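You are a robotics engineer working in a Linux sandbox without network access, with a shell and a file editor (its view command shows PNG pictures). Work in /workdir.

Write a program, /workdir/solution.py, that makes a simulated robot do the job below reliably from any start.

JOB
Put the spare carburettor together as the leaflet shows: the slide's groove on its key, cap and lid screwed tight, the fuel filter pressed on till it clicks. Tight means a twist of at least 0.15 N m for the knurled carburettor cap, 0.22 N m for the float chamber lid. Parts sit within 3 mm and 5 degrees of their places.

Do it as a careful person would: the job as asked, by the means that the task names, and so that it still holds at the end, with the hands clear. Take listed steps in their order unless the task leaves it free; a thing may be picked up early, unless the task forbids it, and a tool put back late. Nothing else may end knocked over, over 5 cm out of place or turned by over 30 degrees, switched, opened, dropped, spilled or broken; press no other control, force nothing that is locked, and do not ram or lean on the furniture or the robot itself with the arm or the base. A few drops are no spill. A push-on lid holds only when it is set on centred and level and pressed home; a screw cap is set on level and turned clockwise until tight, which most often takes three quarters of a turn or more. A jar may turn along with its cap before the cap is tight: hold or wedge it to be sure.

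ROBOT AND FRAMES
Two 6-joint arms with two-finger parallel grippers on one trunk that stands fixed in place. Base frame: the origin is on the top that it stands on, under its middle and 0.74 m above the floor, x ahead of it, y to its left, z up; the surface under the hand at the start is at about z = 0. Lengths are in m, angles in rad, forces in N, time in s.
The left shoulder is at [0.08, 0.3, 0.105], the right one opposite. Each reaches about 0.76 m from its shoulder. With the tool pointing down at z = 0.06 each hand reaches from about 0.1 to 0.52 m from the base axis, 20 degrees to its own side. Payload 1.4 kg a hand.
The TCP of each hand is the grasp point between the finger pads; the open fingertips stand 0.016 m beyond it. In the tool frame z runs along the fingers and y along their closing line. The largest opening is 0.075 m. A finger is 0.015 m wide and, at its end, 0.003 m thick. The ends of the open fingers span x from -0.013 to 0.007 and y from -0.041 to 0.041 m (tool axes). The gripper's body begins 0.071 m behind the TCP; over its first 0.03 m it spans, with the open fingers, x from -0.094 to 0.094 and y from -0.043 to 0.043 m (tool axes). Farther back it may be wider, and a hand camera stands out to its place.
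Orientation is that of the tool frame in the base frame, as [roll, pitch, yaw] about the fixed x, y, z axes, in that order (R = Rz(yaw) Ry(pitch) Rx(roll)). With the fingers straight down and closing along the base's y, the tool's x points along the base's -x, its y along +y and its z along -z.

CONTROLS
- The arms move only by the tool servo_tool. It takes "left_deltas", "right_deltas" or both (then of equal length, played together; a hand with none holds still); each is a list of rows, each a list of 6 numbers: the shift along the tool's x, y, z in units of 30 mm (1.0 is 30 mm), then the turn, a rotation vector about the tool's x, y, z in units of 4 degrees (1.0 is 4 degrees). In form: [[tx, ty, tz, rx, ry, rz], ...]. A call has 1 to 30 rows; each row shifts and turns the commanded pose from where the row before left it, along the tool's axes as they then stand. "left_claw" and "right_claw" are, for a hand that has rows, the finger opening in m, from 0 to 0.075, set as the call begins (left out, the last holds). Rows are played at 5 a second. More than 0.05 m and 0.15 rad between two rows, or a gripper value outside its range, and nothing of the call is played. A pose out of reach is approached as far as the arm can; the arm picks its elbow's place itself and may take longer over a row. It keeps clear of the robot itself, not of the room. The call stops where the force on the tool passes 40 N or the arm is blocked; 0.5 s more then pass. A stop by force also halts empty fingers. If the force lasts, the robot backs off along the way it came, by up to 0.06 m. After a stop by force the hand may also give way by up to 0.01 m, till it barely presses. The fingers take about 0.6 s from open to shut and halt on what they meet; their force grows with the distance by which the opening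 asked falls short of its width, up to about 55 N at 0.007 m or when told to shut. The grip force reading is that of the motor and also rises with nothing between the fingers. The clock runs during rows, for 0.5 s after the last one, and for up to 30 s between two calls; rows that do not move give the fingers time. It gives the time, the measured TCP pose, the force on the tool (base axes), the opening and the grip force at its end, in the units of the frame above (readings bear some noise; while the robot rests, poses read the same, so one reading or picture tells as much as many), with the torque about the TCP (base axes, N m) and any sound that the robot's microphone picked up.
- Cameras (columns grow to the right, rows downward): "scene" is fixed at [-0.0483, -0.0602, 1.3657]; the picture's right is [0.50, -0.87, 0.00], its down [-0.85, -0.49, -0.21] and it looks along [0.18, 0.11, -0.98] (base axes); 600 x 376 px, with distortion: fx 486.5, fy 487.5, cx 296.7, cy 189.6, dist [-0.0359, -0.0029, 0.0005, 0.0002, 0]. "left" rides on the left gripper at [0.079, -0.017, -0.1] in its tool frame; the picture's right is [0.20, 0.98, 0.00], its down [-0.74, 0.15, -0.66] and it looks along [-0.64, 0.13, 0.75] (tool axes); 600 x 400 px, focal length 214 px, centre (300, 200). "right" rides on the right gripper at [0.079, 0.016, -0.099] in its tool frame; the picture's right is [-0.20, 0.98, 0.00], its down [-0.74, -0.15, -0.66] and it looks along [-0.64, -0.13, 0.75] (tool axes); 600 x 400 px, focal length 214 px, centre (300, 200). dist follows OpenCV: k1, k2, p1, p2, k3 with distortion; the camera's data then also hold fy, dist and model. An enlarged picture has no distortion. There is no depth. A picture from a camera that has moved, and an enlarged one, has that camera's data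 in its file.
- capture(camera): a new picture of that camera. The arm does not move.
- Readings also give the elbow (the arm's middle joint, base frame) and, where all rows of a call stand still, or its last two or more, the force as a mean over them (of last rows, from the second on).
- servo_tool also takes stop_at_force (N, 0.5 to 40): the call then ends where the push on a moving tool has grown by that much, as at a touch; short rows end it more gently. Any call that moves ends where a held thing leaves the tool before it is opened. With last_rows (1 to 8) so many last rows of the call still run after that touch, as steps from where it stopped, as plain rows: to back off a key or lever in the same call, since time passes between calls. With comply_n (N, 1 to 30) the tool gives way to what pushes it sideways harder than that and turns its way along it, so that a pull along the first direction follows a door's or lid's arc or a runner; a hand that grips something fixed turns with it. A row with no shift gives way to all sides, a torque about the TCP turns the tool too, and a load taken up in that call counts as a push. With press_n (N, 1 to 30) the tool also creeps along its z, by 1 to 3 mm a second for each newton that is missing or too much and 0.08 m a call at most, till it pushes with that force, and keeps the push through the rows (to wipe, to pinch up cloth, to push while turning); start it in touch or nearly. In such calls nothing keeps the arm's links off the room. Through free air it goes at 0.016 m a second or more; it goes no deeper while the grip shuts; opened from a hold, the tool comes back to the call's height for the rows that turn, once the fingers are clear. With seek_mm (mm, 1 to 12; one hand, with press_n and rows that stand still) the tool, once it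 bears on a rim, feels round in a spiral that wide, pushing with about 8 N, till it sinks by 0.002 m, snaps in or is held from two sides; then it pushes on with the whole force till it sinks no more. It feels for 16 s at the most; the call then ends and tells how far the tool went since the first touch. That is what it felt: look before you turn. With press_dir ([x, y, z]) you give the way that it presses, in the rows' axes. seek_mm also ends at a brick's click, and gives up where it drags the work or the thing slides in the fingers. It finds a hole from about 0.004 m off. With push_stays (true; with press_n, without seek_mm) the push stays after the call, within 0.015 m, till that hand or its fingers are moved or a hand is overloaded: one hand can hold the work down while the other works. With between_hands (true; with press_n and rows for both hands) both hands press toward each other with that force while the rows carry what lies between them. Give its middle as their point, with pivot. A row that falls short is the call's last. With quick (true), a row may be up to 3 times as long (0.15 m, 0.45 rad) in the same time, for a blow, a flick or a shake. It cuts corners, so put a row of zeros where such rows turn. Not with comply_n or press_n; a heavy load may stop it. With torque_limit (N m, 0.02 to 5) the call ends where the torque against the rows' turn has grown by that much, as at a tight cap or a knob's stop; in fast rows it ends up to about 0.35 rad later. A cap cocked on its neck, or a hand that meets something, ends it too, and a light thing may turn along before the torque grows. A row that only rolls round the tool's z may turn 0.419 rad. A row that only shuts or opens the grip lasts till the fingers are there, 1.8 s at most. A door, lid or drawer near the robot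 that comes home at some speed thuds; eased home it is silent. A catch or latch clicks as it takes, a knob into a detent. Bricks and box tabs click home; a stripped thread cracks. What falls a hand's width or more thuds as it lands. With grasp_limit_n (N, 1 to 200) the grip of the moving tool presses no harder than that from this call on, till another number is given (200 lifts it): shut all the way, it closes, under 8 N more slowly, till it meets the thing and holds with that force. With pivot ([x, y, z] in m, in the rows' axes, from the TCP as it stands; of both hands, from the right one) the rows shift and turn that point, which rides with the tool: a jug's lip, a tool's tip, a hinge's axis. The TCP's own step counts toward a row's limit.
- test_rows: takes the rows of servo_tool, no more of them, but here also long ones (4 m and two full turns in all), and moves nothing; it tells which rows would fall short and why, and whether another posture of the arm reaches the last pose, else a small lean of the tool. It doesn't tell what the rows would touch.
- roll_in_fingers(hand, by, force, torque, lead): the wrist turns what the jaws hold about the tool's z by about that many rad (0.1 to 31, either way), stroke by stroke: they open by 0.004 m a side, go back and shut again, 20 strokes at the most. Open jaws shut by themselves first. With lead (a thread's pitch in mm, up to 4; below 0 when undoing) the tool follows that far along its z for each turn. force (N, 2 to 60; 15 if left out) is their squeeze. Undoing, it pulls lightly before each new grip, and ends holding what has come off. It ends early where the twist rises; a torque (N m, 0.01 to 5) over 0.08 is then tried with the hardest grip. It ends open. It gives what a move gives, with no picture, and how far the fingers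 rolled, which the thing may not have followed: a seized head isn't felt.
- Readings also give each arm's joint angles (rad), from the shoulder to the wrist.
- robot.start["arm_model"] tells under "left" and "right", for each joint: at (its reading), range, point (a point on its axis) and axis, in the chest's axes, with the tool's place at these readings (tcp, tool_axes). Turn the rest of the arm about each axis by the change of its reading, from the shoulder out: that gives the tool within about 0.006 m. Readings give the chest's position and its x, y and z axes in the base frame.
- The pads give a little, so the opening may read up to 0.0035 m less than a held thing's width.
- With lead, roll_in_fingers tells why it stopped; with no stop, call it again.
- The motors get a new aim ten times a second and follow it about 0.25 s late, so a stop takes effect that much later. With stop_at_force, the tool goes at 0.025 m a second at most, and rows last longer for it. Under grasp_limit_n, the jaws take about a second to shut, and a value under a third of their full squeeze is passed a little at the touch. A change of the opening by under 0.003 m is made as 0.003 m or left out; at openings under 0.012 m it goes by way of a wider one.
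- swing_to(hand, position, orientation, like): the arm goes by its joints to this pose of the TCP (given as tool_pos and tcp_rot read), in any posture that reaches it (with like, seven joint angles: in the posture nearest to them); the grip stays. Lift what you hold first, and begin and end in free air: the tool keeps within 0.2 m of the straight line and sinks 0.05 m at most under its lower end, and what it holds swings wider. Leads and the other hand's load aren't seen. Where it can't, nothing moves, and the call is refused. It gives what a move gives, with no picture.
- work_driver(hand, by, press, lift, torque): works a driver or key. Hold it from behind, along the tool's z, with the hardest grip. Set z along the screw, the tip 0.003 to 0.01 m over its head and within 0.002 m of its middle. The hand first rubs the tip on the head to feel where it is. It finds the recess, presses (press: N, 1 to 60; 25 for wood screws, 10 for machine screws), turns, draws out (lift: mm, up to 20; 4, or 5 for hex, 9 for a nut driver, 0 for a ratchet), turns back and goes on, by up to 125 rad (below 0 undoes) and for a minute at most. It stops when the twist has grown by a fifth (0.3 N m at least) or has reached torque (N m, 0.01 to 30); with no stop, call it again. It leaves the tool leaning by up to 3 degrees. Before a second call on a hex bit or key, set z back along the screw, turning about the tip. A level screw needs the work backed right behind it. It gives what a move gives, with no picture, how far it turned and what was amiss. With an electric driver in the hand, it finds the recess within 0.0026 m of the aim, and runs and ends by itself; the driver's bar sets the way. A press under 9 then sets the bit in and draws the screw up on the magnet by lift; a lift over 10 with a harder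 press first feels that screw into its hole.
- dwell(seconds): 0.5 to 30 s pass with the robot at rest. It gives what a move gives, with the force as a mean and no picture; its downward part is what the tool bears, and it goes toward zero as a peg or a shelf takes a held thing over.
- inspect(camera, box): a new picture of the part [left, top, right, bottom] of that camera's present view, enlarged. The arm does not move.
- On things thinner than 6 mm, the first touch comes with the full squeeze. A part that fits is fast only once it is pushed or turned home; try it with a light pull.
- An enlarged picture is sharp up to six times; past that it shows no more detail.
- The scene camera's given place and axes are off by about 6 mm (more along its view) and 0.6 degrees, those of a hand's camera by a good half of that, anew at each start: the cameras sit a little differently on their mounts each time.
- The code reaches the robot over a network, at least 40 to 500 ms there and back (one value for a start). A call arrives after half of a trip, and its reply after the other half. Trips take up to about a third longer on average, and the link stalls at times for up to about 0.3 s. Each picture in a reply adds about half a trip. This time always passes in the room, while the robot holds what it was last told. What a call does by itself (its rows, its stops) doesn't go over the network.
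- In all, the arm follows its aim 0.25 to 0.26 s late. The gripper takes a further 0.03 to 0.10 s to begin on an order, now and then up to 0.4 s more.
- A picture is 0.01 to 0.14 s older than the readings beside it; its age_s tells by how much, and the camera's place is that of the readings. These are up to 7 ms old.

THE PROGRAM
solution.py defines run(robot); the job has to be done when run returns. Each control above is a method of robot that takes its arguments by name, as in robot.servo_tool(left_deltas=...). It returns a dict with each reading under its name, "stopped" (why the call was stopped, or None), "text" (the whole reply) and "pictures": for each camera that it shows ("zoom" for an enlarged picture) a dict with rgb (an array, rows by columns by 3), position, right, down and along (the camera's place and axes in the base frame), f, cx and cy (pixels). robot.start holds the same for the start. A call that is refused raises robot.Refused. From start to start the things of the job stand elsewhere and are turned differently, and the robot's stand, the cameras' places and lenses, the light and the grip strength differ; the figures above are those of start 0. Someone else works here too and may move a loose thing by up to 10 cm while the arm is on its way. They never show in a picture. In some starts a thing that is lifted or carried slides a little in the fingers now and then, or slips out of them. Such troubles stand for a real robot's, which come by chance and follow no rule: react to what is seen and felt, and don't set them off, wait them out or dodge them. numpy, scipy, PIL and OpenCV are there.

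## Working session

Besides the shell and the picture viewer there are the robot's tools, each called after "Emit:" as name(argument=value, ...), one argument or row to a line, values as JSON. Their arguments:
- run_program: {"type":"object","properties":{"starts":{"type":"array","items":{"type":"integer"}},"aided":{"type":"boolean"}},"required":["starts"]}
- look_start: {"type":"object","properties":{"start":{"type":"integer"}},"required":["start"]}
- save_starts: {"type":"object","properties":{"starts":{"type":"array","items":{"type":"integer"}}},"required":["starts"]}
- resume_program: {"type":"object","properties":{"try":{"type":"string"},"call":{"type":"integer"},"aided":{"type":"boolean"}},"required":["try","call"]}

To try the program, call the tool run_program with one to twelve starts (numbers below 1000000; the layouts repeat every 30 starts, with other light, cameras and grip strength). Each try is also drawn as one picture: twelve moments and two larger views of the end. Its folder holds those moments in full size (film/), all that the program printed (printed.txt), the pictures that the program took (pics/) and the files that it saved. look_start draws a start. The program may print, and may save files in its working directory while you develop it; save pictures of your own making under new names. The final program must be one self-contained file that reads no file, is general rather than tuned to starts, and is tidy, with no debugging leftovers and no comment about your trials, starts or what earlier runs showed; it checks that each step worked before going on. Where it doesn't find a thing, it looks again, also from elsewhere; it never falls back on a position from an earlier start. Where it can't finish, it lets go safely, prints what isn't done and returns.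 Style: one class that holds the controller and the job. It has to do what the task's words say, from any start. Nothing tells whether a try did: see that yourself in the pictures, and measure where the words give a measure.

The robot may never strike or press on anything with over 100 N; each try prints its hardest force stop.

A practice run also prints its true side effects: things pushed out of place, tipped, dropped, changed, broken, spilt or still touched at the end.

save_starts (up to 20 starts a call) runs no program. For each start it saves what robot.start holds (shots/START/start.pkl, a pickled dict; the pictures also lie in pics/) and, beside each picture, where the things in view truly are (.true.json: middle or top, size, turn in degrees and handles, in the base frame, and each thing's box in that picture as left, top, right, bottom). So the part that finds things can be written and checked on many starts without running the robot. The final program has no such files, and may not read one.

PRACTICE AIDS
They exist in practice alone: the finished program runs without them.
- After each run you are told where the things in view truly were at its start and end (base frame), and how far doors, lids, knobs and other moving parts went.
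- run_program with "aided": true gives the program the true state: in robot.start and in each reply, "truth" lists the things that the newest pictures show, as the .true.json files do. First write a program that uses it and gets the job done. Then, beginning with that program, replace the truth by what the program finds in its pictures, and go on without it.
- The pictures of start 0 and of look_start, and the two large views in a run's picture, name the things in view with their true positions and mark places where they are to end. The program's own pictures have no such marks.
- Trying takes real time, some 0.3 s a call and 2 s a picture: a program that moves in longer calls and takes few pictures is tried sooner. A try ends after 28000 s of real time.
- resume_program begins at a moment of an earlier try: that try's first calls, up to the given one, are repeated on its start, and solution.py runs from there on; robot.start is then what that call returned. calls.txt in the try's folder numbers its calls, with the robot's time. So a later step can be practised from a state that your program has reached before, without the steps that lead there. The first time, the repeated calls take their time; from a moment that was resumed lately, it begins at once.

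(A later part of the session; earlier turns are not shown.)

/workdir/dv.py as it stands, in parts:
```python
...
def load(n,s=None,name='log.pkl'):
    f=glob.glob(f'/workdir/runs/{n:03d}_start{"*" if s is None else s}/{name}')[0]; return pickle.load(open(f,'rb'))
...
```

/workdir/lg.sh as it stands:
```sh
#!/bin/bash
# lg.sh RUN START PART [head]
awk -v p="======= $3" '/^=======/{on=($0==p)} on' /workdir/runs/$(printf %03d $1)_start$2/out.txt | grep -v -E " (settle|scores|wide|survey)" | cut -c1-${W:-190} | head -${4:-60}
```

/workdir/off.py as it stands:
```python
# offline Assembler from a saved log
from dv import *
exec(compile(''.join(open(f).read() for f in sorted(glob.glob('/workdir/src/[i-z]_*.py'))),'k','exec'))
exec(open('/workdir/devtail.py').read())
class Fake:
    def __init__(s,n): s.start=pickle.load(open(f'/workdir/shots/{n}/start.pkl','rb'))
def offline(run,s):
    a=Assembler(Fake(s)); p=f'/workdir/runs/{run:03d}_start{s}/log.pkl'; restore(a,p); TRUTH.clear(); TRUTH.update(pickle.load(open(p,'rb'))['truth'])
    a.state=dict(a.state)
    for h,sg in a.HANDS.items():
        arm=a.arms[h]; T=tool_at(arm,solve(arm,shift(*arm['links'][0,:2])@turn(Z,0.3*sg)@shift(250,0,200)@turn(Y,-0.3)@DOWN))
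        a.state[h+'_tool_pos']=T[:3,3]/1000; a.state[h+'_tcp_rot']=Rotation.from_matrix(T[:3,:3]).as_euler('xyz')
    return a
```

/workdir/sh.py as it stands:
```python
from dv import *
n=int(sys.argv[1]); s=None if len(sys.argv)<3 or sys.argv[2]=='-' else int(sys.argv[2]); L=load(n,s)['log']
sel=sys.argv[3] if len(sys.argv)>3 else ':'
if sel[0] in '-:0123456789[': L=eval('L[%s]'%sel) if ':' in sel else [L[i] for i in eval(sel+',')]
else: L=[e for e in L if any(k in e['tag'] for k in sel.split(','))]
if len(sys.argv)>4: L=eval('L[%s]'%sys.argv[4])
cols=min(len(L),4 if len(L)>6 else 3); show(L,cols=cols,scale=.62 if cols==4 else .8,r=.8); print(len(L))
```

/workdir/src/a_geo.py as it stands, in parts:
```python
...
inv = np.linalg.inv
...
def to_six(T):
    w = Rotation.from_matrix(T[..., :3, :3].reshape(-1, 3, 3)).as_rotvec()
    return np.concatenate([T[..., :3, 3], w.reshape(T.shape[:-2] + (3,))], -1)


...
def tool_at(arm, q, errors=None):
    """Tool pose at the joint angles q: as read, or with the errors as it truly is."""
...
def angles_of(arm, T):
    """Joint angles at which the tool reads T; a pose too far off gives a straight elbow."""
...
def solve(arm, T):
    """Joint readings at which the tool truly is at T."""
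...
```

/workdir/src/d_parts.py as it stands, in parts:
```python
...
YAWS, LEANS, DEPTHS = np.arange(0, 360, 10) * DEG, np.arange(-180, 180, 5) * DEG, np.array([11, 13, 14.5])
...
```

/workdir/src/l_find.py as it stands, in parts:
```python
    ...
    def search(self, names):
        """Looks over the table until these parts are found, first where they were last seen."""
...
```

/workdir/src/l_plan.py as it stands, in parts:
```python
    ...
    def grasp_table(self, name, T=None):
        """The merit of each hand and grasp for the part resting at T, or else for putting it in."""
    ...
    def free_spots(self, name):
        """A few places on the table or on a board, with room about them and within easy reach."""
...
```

View /workdir/v/b.png

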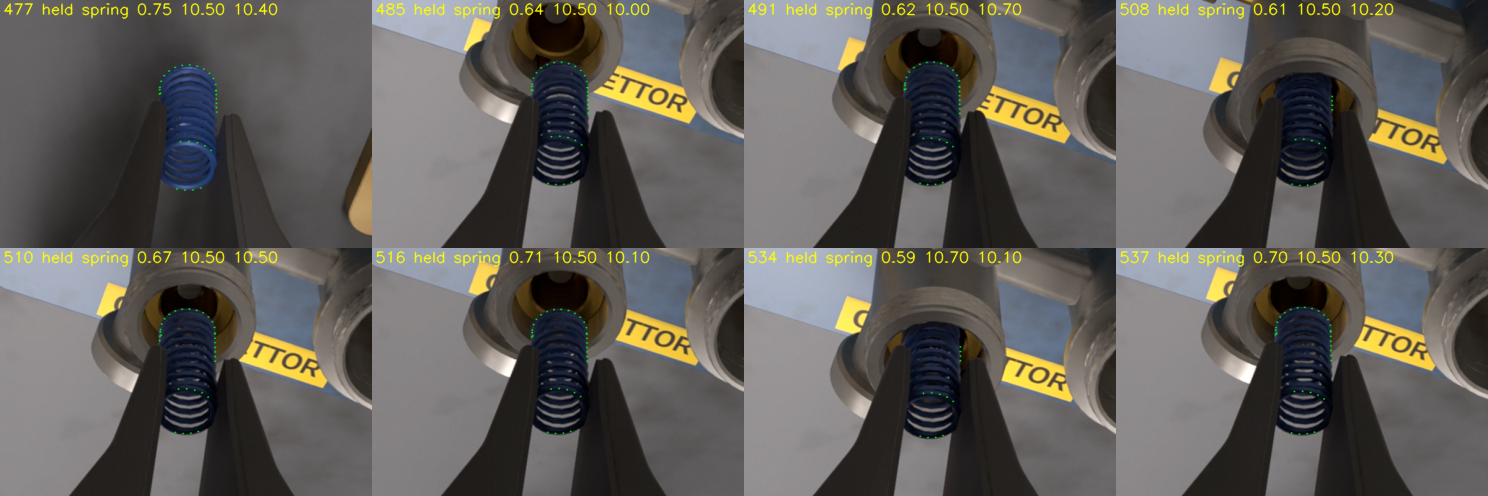

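View /workdir/v/a.png

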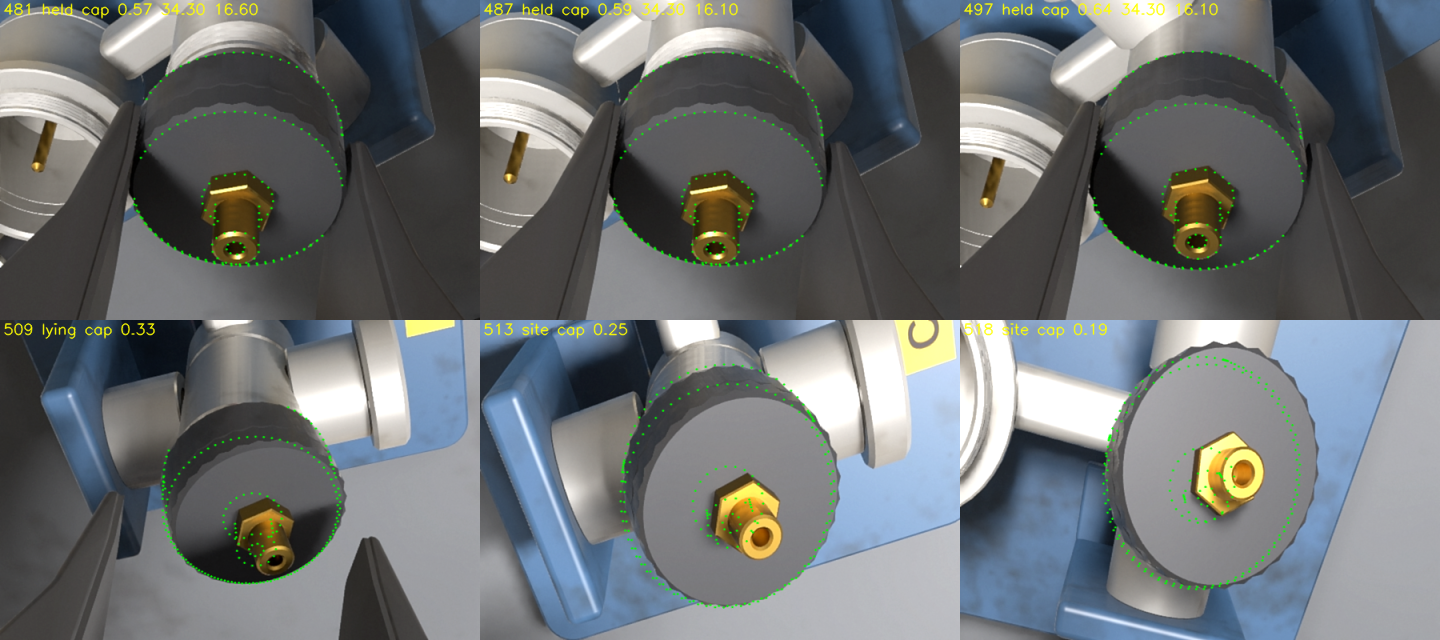

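```bash
cd /workdir; cat > t34.py <<'EOF'
from off import *
a=offline(27,13); D=load(27,13)
arm=a.arms['left']; print(arm['links'],arm['limits'],arm['tip'],arm['errors'][0])
for e in D['log'][-4:]:
    T=e['tools']['left']; q=solve(arm,T); w=(tool_at(arm,q)@inv(arm['tip']))[:3,3]-arm['links'][0]
    print(e['tag'],q,'wrist',w,to_six(inv(T)@tool_at(arm,q,arm['errors'])))
print(angles_of(arm,arm['aim']))
a=offline(27,19); D=load(27,19); print(a.body[:3,3],a.things['slide'][0])
T=a.things['slide'][0]; t=a.grasp_table('slide',T); print((t>-np.inf).sum((1,2,3)),t.max())
print([(k,np.degrees(YAWS[i]),np.degrees(LEANS[j])) for k,i,j,_ in np.argwhere(t>-np.inf)][:20])
print(a.free_spots('slide'))
f=a.grasp_table('slide'); print([(k,sorted(set((round(np.degrees(YAWS[i]))) for i,j,_ in np.argwhere(f[k]>-np.inf))),sorted(set((round(np.degrees(LEANS[j]))) for i,j,_ in np.argwhere(f[k]>-np.inf)))) for k in (0,1)])
EOF
python3 t34.py; grep -n -B2 -A2 "out of reach" runs/027_start*/out.txt | cut -c1-260 | head -30; grep -c "NO ROUTE" runs/027_start*/out.txt; grep -h "  !" runs/027_start*/out.txt | grep -v "torque grew" | cut -c1-200
```

```text
[[ 59.9  300.   105.  ]
 [ 20.     0.     0.  ]
 [264.08   0.     0.  ]
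 [252.26   0.     0.  ]
 [ 74.07   0.     0.  ]
 [  0.     0.     0.  ]] [[-3.02  2.58]
 [-3.11  0.49]
 [-0.2   2.81]
 [-1.3   1.78]
 [-1.54  1.54]
 [-2.06  2.06]] [[  0.     0.     1.   166.24]
 [  0.     1.     0.    -0.03]
 [ -1.     0.     0.   -43.96]
 [  0.     0.     0.     1.  ]] [-31.31 -35.    -0.72   0.01  -0.02   0.08]
spot [ 0.47 -1.83  1.92  1.46 -0.04 -0.57] wrist [182.33  92.93 158.33] [-0.03  0.74 -0.32  0.    0.   -0.  ]
lying slide [-0.43 -1.72  2.    1.53  0.17  0.59] wrist [186.86 -86.15 117.98] [-0.89 -0.01 -0.1   0.   -0.    0.  ]
spot [-0.44 -1.77  1.95  1.51  0.06  0.61] wrist [187.51 -88.38 140.65] [-0.73 -0.06 -0.07  0.   -0.    0.  ]
lying slide [-0.22 -2.47  2.33  1.12  0.12 -1.17] wrist [102.1  -23.05 138.27] [ 21.3  -38.73   2.06   0.19   0.18  -0.09]
[-0.   -1.14  1.07  1.63 -0.   -0.01]
[289.31 127.79   0.  ] [[ -1.     0.    -0.01 162.15]
 [  0.     1.     0.01  16.52]
 [  0.01   0.01  -1.    33.16]
 [  0.     0.     0.     1.  ]]
[ 99 102] -0.06965332902319099
[(np.int64(0), np.float64(0.0), np.float64(-180.0)), (np.int64(0), np.float64(0.0), np.float64(-175.0)), (np.int64(0), np.float64(0.0), np.float64(-170.0)), (np.int64(0), np.float64(10.0), np.float64(-180.0)), (np.int64(0), np.float64(10.0), np.float64(-175.0)), (np.int64(0), np.float64(10.0), np.float64(-170.0)), (np.int64(0), np.float64(20.0), np.float64(-180.0)), (np.int64(0), np.float64(20.0), np.float64(-175.0)), (np.int64(0), np.float64(20.0), np.float64(-170.0)), (np.int64(0), np.float64(29.999999999999996), np.float64(-180.0)), (np.int64(0), np.float64(29.999999999999996), np.float64(-175.0)), (np.int64(0), np.float64(29.999999999999996), np.float64(-170.0)), (np.int64(0), np.float64(29.999999999999996), np.float64(170.0)), (np.int64(0), np.float64(29.999999999999996), np.float64(175.0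)), (np.int64(0), np.float64(40.0), np.float64(-180.0)), (np.int64(0), np.float64(40.0), np.float64(-175.0)), (np.int64(0), np.float64(40.0), np.float64(-170.0)), (np.int64(0), np.float64(40.0), np.float64(170.0)), (np.int64(0), np.float64(40.0), np.float64(175.0)), (np.int64(0), np.float64(50.0), np.float64(-180.0))]
[array([160.,  20.,   0.]), array([160., 120.,   0.]), array([160., -80.,   0.]), array([160., -20.,   0.]), array([ 340., -360.,    0.]), array([ 160., -120.,    0.])]
[(0, [0, 10, 20, 30, 40, 50, 60, 70, 80, 90, 100, 190, 200, 210, 220, 230, 240, 250, 260, 270, 280, 290, 300, 310, 320, 330, 340, 350], [-40, -35, -30, -25, -20, -15, -10, -5, 0, 5, 10, 15, 20, 25, 30, 35, 40]), (1, [10, 20, 30, 40, 50, 60, 70, 80, 90, 100, 110, 120, 180, 190, 310], [-40, -35, -30, -25, 20, 25, 30, 35, 40])]
runs/027_start19/out.txt-47-  278 #107 spot 0.73 slide [195.53 415.53  10.13] 89.51
runs/027_start19/out.txt-48-  278 #107 plan slide left [180.  50.] 13.00 -1.01 -0.63 (array([160., 120.,   0.]), array([0., 0., 1.]))
runs/027_start19/out.txt:49:   ! servo_tool None ["left hand out of reach, approached as far as the arm can: row 12 (row 12: the arm would meet the robot's body; short by 0.012 m and 0.035 rad)"]
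runs/027_start19/out.txt-50-  325 #114 spot 0.77 slide [194.99 415.25   9.85] 88.65
runs/027_start19/out.txt-51-  325 #114 plan slide left [  0. -55.] 13.00 -1.62 -1.10 (array([160.,  20.,   0.]), array([0., 0., 1.]))
runs/027_start0/out.txt:0
runs/027_start1/out.txt:0
runs/027_start10/out.txt:1
runs/027_start13/out.txt:0
runs/027_start14/out.txt:0
runs/027_start19/out.txt:0
runs/027_start2/out.txt:0
runs/027_start3/out.txt:0
runs/027_start5/out.txt:0
runs/027_start7/out.txt:0
runs/027_start8/out.txt:1
runs/027_start9/out.txt:0
   ! servo_tool None ["left hand out of reach, approached as far as the arm can: row 12 (row 12: the arm would meet the robot's body; short by 0.012 m and 0.035 rad)"]
```

View /workdir/runs/027_start19/film.png

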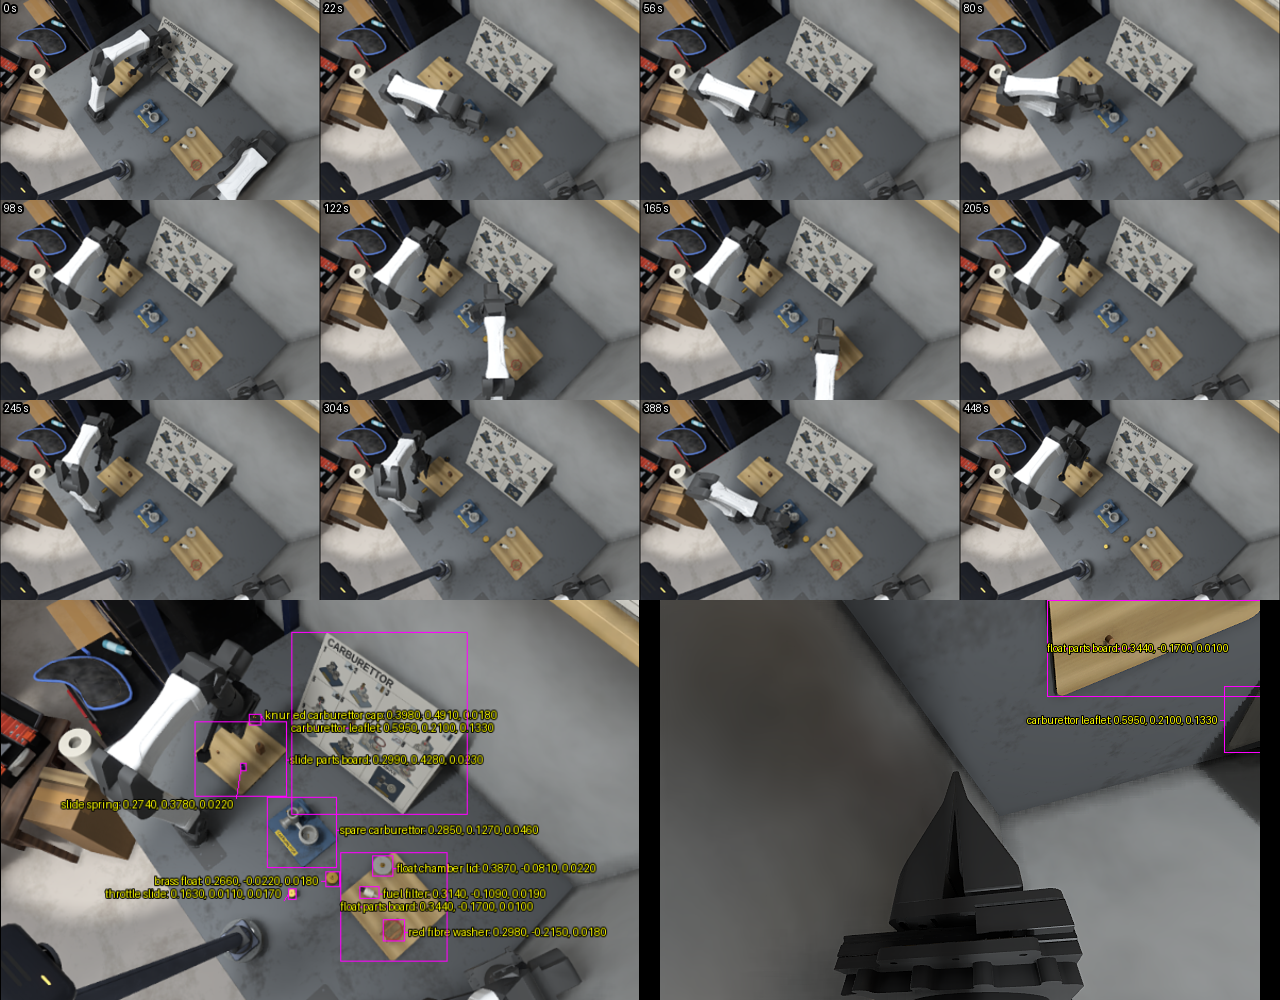

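```bash
cd /workdir; python3 sh.py 27 19 'spot,slide' '0:8'; python3 -c "
from dv import *
D=load(27,19); print(D['truth']['throttle slide'])
for e in D['log']: print(e['tag'], e['T'] is not None and e['T'][:3,2])"
```

```text
8
{'name': 'throttle slide', 'centre': [0.163, 0.011, 0.017], 'size': [0.02, 0.02, 0.034], 'yaw': -115.0, 'tilt': 180, 'foot_top_z': [0.0, 0.034]}
spot [-0.99 -0.12  0.01]
spot [0.99 0.12 0.02]
lying slide [ 0.99  0.12 -0.02]
lying slide [ 0.99  0.12 -0.02]
held slide [0.99 0.12 0.04]
held slide [0.01 0.03 1.  ]
lying slide [0.   0.04 1.  ]
spot [ 0.01 -0.01  1.  ]
```

View /workdir/v/a.png

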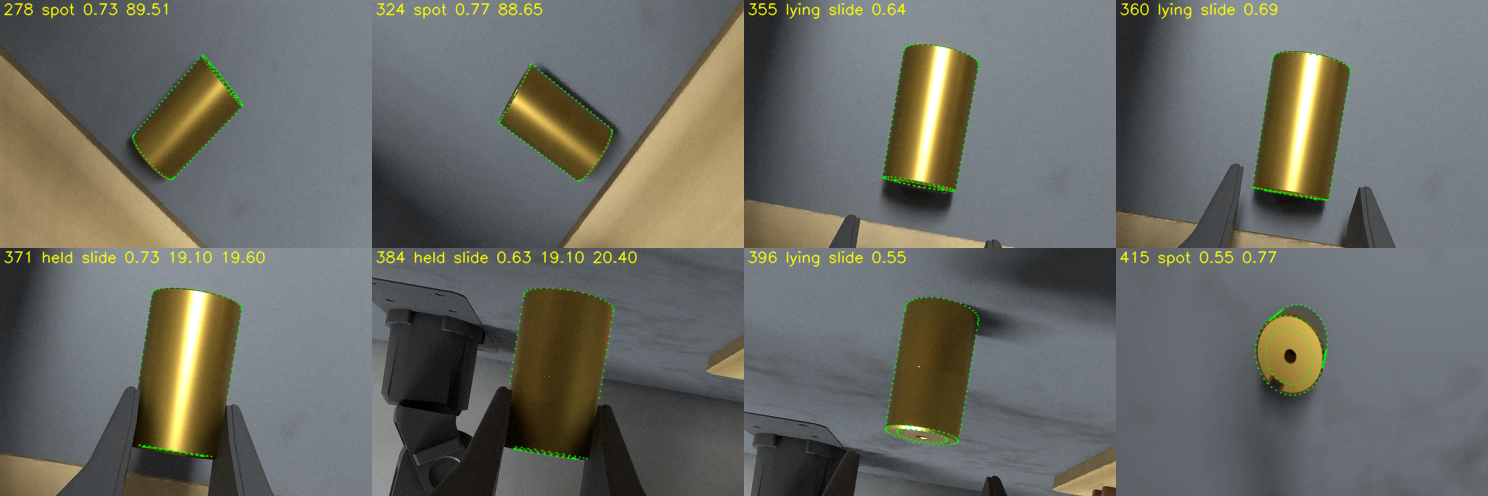

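```bash
cd /workdir; cat > t35.py <<'EOF'
import re,sys,glob
import numpy as np
for f in sorted(glob.glob(f'/workdir/runs/{int(sys.argv[1]):03d}_start*/out.txt')):
    prev=''
    for l in open(f):
        m=re.search(r'held (\w+) ([\d.]+) \[(.*?)\] \[(.*?)\]',l)
        if m and not re.search('sunk|blocked|press',prev):
            r=np.array(m.group(3).split(),float); t=np.array(m.group(4).split(),float)
            if abs(r).max()>3 or abs(t).max()>1.6 or float(m.group(2))<0.45: print(f.split('/')[-2],l[:110].rstrip())
        if re.search('LOST|NO WAY|NO ROUTE|spot 0.00 None',l) : print(f.split('/')[-2],l[:110].rstrip())
        m=re.search(r' body ([\d.]+) \[(.*?)\]$',l.strip())
        prev=l
EOF
python3 t35.py 27; for s in 3 10; do grep "press " runs/027_start$s/out.txt | cut -c1-200; done;  for s in 5 7 8 14; do grep "press " runs/027_start$s/out.txt | tail -2| cut -c1-200; done
```

```text
027_start0  1144 #529 spot 0.00 None [ 53.68 625.46  15.  ] False
027_start0  1236 #564 spot 0.00 None [281.76 -28.71  12.35] False
027_start0  1317 #586 spot 0.00 None [278.28 -27.37  15.  ] False
027_start0  1571 #663 spot 0.00 None [ 54.15 625.06  15.  ] False
027_start0  1707 #706 spot 0.00 None [251.63 -44.97  15.  ] False
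027_start0  1707 #707 spot 0.00 None [270.91 -52.81  15.  ] False
027_start0  1765 #724 spot 0.00 None [267.03 -75.18  15.  ] False
027_start0  1812 #743 spot 0.00 None [219.19 629.05  15.  ] False
027_start1   406 #203 held spring 0.69 [ 0.6   1.29 -0.4 ] [ 0.01 -0.11  2.1 ] 11.20 7.50
027_start10   168 #61 NO ROUTE
027_start10   248 #97 spot 0.00 None [220.93 231.9   16.35] False
027_start10   509 #266 held spring 0.75 [-0.61 -0.06 -3.47] [-2.07  0.95  2.09] 10.50 6.40
027_start10   521 #277 held spring 0.83 [ 0.14 -0.02 -0.2 ] [-1.84  0.35  2.22] 10.50 7.10
027_start10   551 #304 held spring 0.80 [ 0.11 -0.01 -0.32] [-1.92  0.14  2.22] 10.50 7.00
027_start10   629 #349 held spring 0.73 [ 0.31 -2.16 -0.14] [ 0.89 -0.3  -1.76] 11.20 7.00
027_start10   704 #393 held cap 0.70 [ 0.12 -1.17  0.02] [ 0.76 -0.05  1.73] 33.70 16.00
027_start13   218 #95 spot 0.00 None [285.25  57.85  15.  ] False
027_start13   257 #112 spot 0.00 None [145.67 390.72  17.09] False
027_start14   287 #105 held slide 0.76 [-0.24 -1.12  1.23] [-0.11  0.1   2.61] 19.00 16.20
027_start14   362 #148 held needle 0.64 [-1.18 -3.93  0.74] [-2.59  1.07  0.32] 5.80 59.90
027_start19   246 #95 spot 0.00 None [208.79 421.67  15.  ] False
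027_start2   386 #169 held needle 0.77 [ 0.21  0.53 -0.01] [-0.76  0.19  2.22] 6.00 49.70
027_start2   392 #172 held needle 0.64 [-0.87 -5.17 -0.41] [-3.35  0.64 -0.13] 6.00 50.00
027_start2   399 #177 held needle 0.70 [ 0.84  5.38 -0.05] [ 3.66 -0.69 -0.06] 6.00 50.30
027_start2   486 #229 held spring 0.64 [-0.46 -0.48 -0.02] [-1.57  0.26  2.14] 10.50 10.00
027_start2   491 #234 held spring 0.62 [-0.04  1.78  0.02] [-0.99  0.29  1.88] 10.50 10.70
027_start2   697 #355 spot 0.00 None [241.83  36.73  15.  ] False
027_start3   278 #109 held slide 0.57 [ 0.   -1.85  0.69] [-1.14  0.6   2.55] 19.40 16.50
027_start3   284 #111 held slide 0.77 [-0.    1.47 -0.27] [ 1.55 -0.32 -2.48] 19.40 16.50
027_start3   500 #216 held needle 0.77 [ 0.29  1.45 -0.02] [-0.35  0.1   2.1 ] 5.80 55.20
027_start3   574 #264 held spring 0.71 [-0.06  0.55 -0.  ] [-1.21  0.08  1.73] 10.90 4.80
027_start3   581 #267 held spring 0.70 [-0.26  0.69  0.09] [-1.22  0.3   2.19] 10.90 5.50
027_start5   307 #122 held slide 0.75 [-0.65  0.11 -0.05] [-0.31  0.28  1.63] 19.20 16.80
027_start7   396 #210 held spring 0.73 [ 0.12 -0.15 -0.08] [ 1.47 -0.21 -1.95] 10.60 9.60
027_start7   679 #362 held float 0.77 [ 0.02  0.23 -0.01] [0.78 0.03 2.8 ] 8.00 34.40
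027_start8   143 #56 NO ROUTE
027_start8   321 #152 held needle 0.80 [ 0.17  0.69 -0.2 ] [0.28 0.34 2.21] 6.10 56.10
027_start8   407 #211 held spring 0.72 [ 0.71 -0.33 -0.48] [ 1.12 -0.35 -1.8 ] 10.50 7.20
027_start8   412 #216 held spring 0.72 [ 0.21 -1.63 -0.03] [ 0.86 -0.19 -1.73] 10.50 7.00
027_start8   635 #342 spot 0.00 None [ 210.36 -120.51   18.02] False
027_start9   308 #128 held slide 0.68 [-0.47 -1.91 -4.05] [ 0.24 -0.   -0.3 ] 19.20 16.00
027_start9   338 #152 held slide 0.71 [-0.5   0.02 -8.41] [ 0.02  0.02 -0.1 ] 19.20 16.40
027_start9   670 #366 held spring 0.73 [-0.57 -5.89  1.21] [-1.81  0.33  0.81] 10.50 10.90
027_start9   700 #390 held spring 0.67 [ -0.57 -35.06   2.89] [-9.2   1.06  8.91] 10.50 10.70
027_start9   728 #412 held spring 0.68 [-0.12 -2.43  0.21] [-1.82  0.31  1.91] 10.50 11.50
   press 2 off [-0.58 -0.21 85.57 -0.28  0.09  0.16] F [-3.12, -3.54, 4.13] dq [-1.  2.  1. 23. 16.  3.] tau [-0.43  1.28  0.52 -0.13  0.3   0.05]
   press 4 off [-1.11 -0.   84.34 -0.32  0.26  0.22] F [-2.5, -2.34, 6.48] dq [-2.  4.  8. 39. 30.  1.] tau [-0.28  2.05  2.15  0.6   0.5   0.05]
   press 6 off [-1.39  0.58 81.94 -0.32  0.26  0.33] F [-4.64, -3.26, 12.98] dq [-4.  5.  8. 68. 46.  1.] tau [-0.68  4.03  3.74  0.82  0.95  0.21]
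   press 8 off [-1.81  0.5  80.35 -0.27  0.25  0.32] F [-5.41, -2.39, 14.99] dq [-5. 11. 13. 85. 63. -1.] tau [-1.4   4.63  4.71  1.27  0.82  0.08]
   press 10 off [-2.45  0.07 75.57 -0.64  0.39  0.51] F [-3.53, -2.92, 13.97] dq [ -6.   9.   9. 116.  79.   3.] tau [-0.55  4.13  3.93  1.05  1.04  0.09]
   press 12 off [-3.03 -0.77 72.1  -0.81  0.46  0.55] F [-6.96, -3.99, 21.46] dq [ -6.  17.  16. 127.  95.   4.] tau [-1.53  6.17  6.4   1.79  1.14  0.07]
   press 2 off [-0.24 -1.04 88.29 -0.09 -0.17 -0.18] F [-0.55, 3.08, 2.32] dq [ -1.  -0.   2.  -7.  36. -10.] tau [-1.05  0.61  1.07  0.29  0.37  0.09]
   press 4 off [-0.15 -1.32 86.25 -0.35  0.12 -0.06] F [-0.68, 0.93, 6.18] dq [-0.  3.  1. -2. 64. -2.] tau [-0.42  1.72  1.35  0.03  0.92  0.  ]
   press 6 off [-0.67 -1.94 84.31 -0.7   0.12  0.02] F [-0.55, 0.73, 7.69] dq [-2.  7.  3. -8. 97. -3.] tau [-0.72  2.17  1.91  0.12  1.25  0.07]
   press 8 off [-0.54 -2.22 82.61 -0.75  0.01 -0.09] F [-0.41, 1.17, 11.63] dq [ -2.   8.   8. -13. 131.  -7.] tau [-0.21  2.98  2.36  0.01  1.71  0.09]
   press 10 off [-0.32 -2.52 81.34 -0.96 -0.11  0.01] F [-2.3, 0.25, 15.24] dq [ -1.  12.   8. -12. 166.  -2.] tau [-0.49  4.33  2.9  -0.16  2.32 -0.03]
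   press 12 off [-0.47 -3.03 79.89 -1.13 -0.4   0.09] F [-1.67, 0.0, 17.75] dq [ -3.  14.   6. -11. 204.  -2.] tau [-0.63  5.57  3.85 -0.21  3.11  0.04]
   press 14 off [-0.19 -3.34 76.9  -1.66 -0.29 -0.07] F [-1.92, 0.04, 17.38] dq [ -1.   9.  15. -21. 235.  -6.] tau [-0.63  5.42  3.7  -0.2   3.21  0.01]
   press 16 off [-0.15 -3.87 74.14 -1.16 -0.22 -0.12] F [-2.57, 1.06, 21.62] dq [ -1.  18.  11. -13. 267.  -7.] tau [-1.13  6.6   4.7  -0.09  3.63  0.  ]
   press 14 off [-0.14  2.82 77.47  0.81 -0.43 -0.24] F [-0.07, -0.07, 16.01] dq [   3.   11.   -1.    4. -237.   -4.] tau [-0.15  3.22  3.06 -0.06 -2.88 -0.13]
   press 16 off [-0.19  3.35 75.3   0.93 -0.31 -0.21] F [0.35, -2.83, 22.23] dq [   3.   15.    2.   -2. -267.   -3.] tau [ 0.6   4.59  4.43  0.01 -3.48 -0.14]
   press 14 off [-0.44  0.38 77.55  0.87 -0.32 -0.2 ] F [1.33, -0.98, 15.21] dq [   3.    1.   10.  -46. -227.    2.] tau [ 0.81  3.21  2.98 -0.35 -2.74 -0.08]
   press 16 off [-0.63  0.53 75.04  0.58 -0.28 -0.14] F [0.93, -1.54, 21.71] dq [   4.    6.   11.  -52. -259.    5.] tau [-0.1   4.8   3.59 -0.79 -3.43  0.08]
   press 14 off [-0.14  1.69 76.55  0.77 -0.32 -0.16] F [-0.06, 1.14, 17.7] dq [   2.   19.    6.   12. -234.   -4.] tau [ 0.21  6.    4.22  0.21 -3.1  -0.08]
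   press 16 off [-0.36  2.49 73.57  0.92 -0.19 -0.01] F [0.67, -0.82, 22.52] dq [   2.   21.   12.    1. -264.    3.] tau [ 0.12  7.51  4.97  0.11 -3.58 -0.07]
   press 10 off [-0.42  1.56 78.66  1.01 -0.12  0.13] F [-0.45, -0.82, 13.23] dq [   2.    4.   16.    5. -165.    8.] tau [ 0.1   3.85  3.03  0.3  -2.13 -0.07]
   press 12 off [-0.5   1.94 75.43  0.92  0.1   0.14] F [0.71, -0.42, 16.33] dq [   1.    8.   15.   13. -193.    9.] tau [ 0.53  5.05  4.11  0.48 -2.58 -0.08]
```

```bash
cd /workdir; for s in 0 3 5 7 8 10 14; do echo S$s; grep -E "tighten|turned.*True|strokes|=== (cap|lid)" runs/027_start$s/out.txt | sed -E 's/.*tighten.* T \[[^,]*,[^,]*, ([-0-9.]*)\].*/\1/' | tr '\n' ' ' | sed 's/=======/\n/g' | cut -c1-250; echo; done; ./lg.sh 27 10 spring 100 | grep -E "held|sunk|blocked|inserted|plan|grip" | cut -c1-150 | head -32
```

```text
S0

 cap   577 #291 strokes left [  75. -145.] 0.13 0.25 0.3 0.29 0.31 0.34 0.27 0.34 0.3 0.4   714 #350 turned 1118.01 83 True 0.06 

S3

 cap   682 #330 strokes left [  65. -155.] 0.19 0.14 0.24 0.31 0.25 0.31 0.29 0.34 0.34 0.37 0.34 0.4 0.42   821 #394 turned 1113.61 83 True 0.08 
 lid  1055 #521 strokes left [  10. -180.] 0.08 0.37 0.63  1190 #576 turned 1081.93 63.30 True 0.06 

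S5

 cap   568 #286 strokes right [180. -40.] 0.17 0.21 0.21 0.24 0.32 0.29 0.28 0.31 0.32 0.29 0.37   723 #352 turned 1115.65 83 True 0.04 
 lid   965 #481 strokes right [ 10. -60.] 0.05 0.31 0.45  1188 #606 turned 1078.43 63.30 True 0.06 

S7

 cap   483 #272 strokes right [165. -55.] 0.17 0.16 0.22 0.22 0.25 0.25 0.32 0.32 0.36 0.36 0.35 0.29 0.41   627 #338 turned 1116.70 83 True 0.06 
 lid   836 #463 strokes right [ 10. -80.] 0.1 0.4 0.67  1012 #564 turned 1081.26 63.30 True 0.07 

S8

 cap   489 #271 strokes left [  80. -140.] 0.13 0.22 0.22 0.23 0.24 0.27 0.28 0.33 0.34 0.32 0.37   619 #334 turned 1113.43 83 True 0.03 
 lid   913 #500 strokes left [  10. -165.] -0.09 0.26 0.7  1038 #557 turned 1082.67 63.30 True 0.02 

S10

 cap   726 #408 strokes left [  70. -150.] 0.21 0.2 0.23 0.21 0.27 0.25 0.3 0.34 0.27 0.34 0.35 0.34 0.38   873 #474 turned 1113.92 83 True 0.04 
 lid  1111 #601 strokes left [290. 190.] 0.04 0.26 0.5  1297 #692 turned 1082.54 63.30 True 0.03 

S14

 cap   581 #267 strokes left [  70. -150.] 0.16 0.24 0.28 0.28 0.27 0.26 0.35 0.4   736 #329 turned 1116.16 83 True 0.03 
 lid  1004 #459 strokes left [  10. -170.] 0.0 0.15 0.52  1168 #521 turned 1086.22 63.30 True 0.06 

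  418 #205 plan spring left [110.   5.] 13.00 -0.02 0.25 None
  442 #215 grip 10.50 6.60
  444 #217 held spring 0.78 [ 0.04 -0.87  0.03] [-0.84 -0.11 -0.31] 10.50 7.30
  451 #220 held spring 0.73 [-0.08  0.48 -0.05] [ 0.18  0.06 -0.08] 10.50 6.10
  457 #225 held spring 0.73 [0.07 0.22 0.04] [ 0.   -0.04  0.08] 10.50 6.20
  476 #240 sunk [ 0.25  0.1  -0.58  0.77 -0.1   0.65  0.48 -0.06  0.67  1.51  0.95  0.89  0.34]
  476 #241 held spring 0.59 [ -0.15 -35.08  -0.27] [-11.56  -0.19  -7.68] 10.50 7.20
  476 #241 inserted 7.00 76 False
  480 #244 held spring 0.69 [-0.11  1.11 -0.59] [0.37 0.14 0.25] 10.50 6.70
  490 #249 held spring 0.74 [-0.18 -0.72 -0.91] [-0.    0.42 -0.12] 10.50 7.00
  502 #257 blocked 10.79 [0.71 0.96 1.3  2.33 3.48 5.13]
  502 #258 held spring 0.70 [-0.35 -1.72 -1.84] [-0.17  0.98 -0.35] 10.50 7.20
  502 #258 inserted 16.14 76 False
  504 #261 held spring 0.73 [-0.15  1.22 -0.97] [0.16 0.23 0.08] 10.50 7.10
  509 #266 held spring 0.75 [-0.61 -0.06 -3.47] [-2.07  0.95  2.09] 10.50 6.40
  519 #273 blocked 10.79 [-0.19  0.56  1.    0.95  1.6   3.45]
  519 #274 held spring 0.80 [ 0.07  0.09 -0.51] [-1.91  0.67  2.06] 10.50 6.00
  519 #274 inserted 11.42 76 False
  521 #277 held spring 0.83 [ 0.14 -0.02 -0.2 ] [-1.84  0.35  2.22] 10.50 7.10
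  527 #282 held spring 0.81 [ 0.06 -0.12 -0.56] [ 0.05  0.17 -0.01] 10.50 7.10
  543 #295 blocked 3.08 [-0.07  0.47  1.02  1.06  0.9   0.53  0.19  1.14  1.69  3.13  4.29]
  543 #296 held spring 0.75 [ 0.26 -0.01  0.34] [-0.16 -0.03 -0.17] 10.50 7.30
  543 #296 inserted 7.50 76 False
  546 #299 held spring 0.76 [ 0.14 -0.13 -0.13] [ 0.    0.06 -0.03] 10.50 7.50
  551 #304 held spring 0.80 [ 0.11 -0.01 -0.32] [-1.92  0.14  2.22] 10.50 7.00
  570 #319 blocked 0.00 [-0.16  1.08  0.92  1.06  1.4   1.55  1.38  1.53  1.47  1.12  1.86  3.11  4.15]
  570 #320 held spring 0.83 [ 0.11 -0.13 -0.33] [-0.1   0.17 -0.15] 10.50 7.20
  570 #320 inserted 4.27 76 False
  577 #323 held spring 0.86 [ 0.17  0.24 -0.12] [ 0.5  -0.16  0.46] 10.50 6.80
  594 #333 plan spring left [350. -10.] 14.50 -0.15 -0.02 None
  619 #344 grip 11.20 7.60
  621 #346 held spring 0.67 [ 1.    1.95 -1.3 ] [-1.1  -0.04  0.95] 11.20 7.80
```

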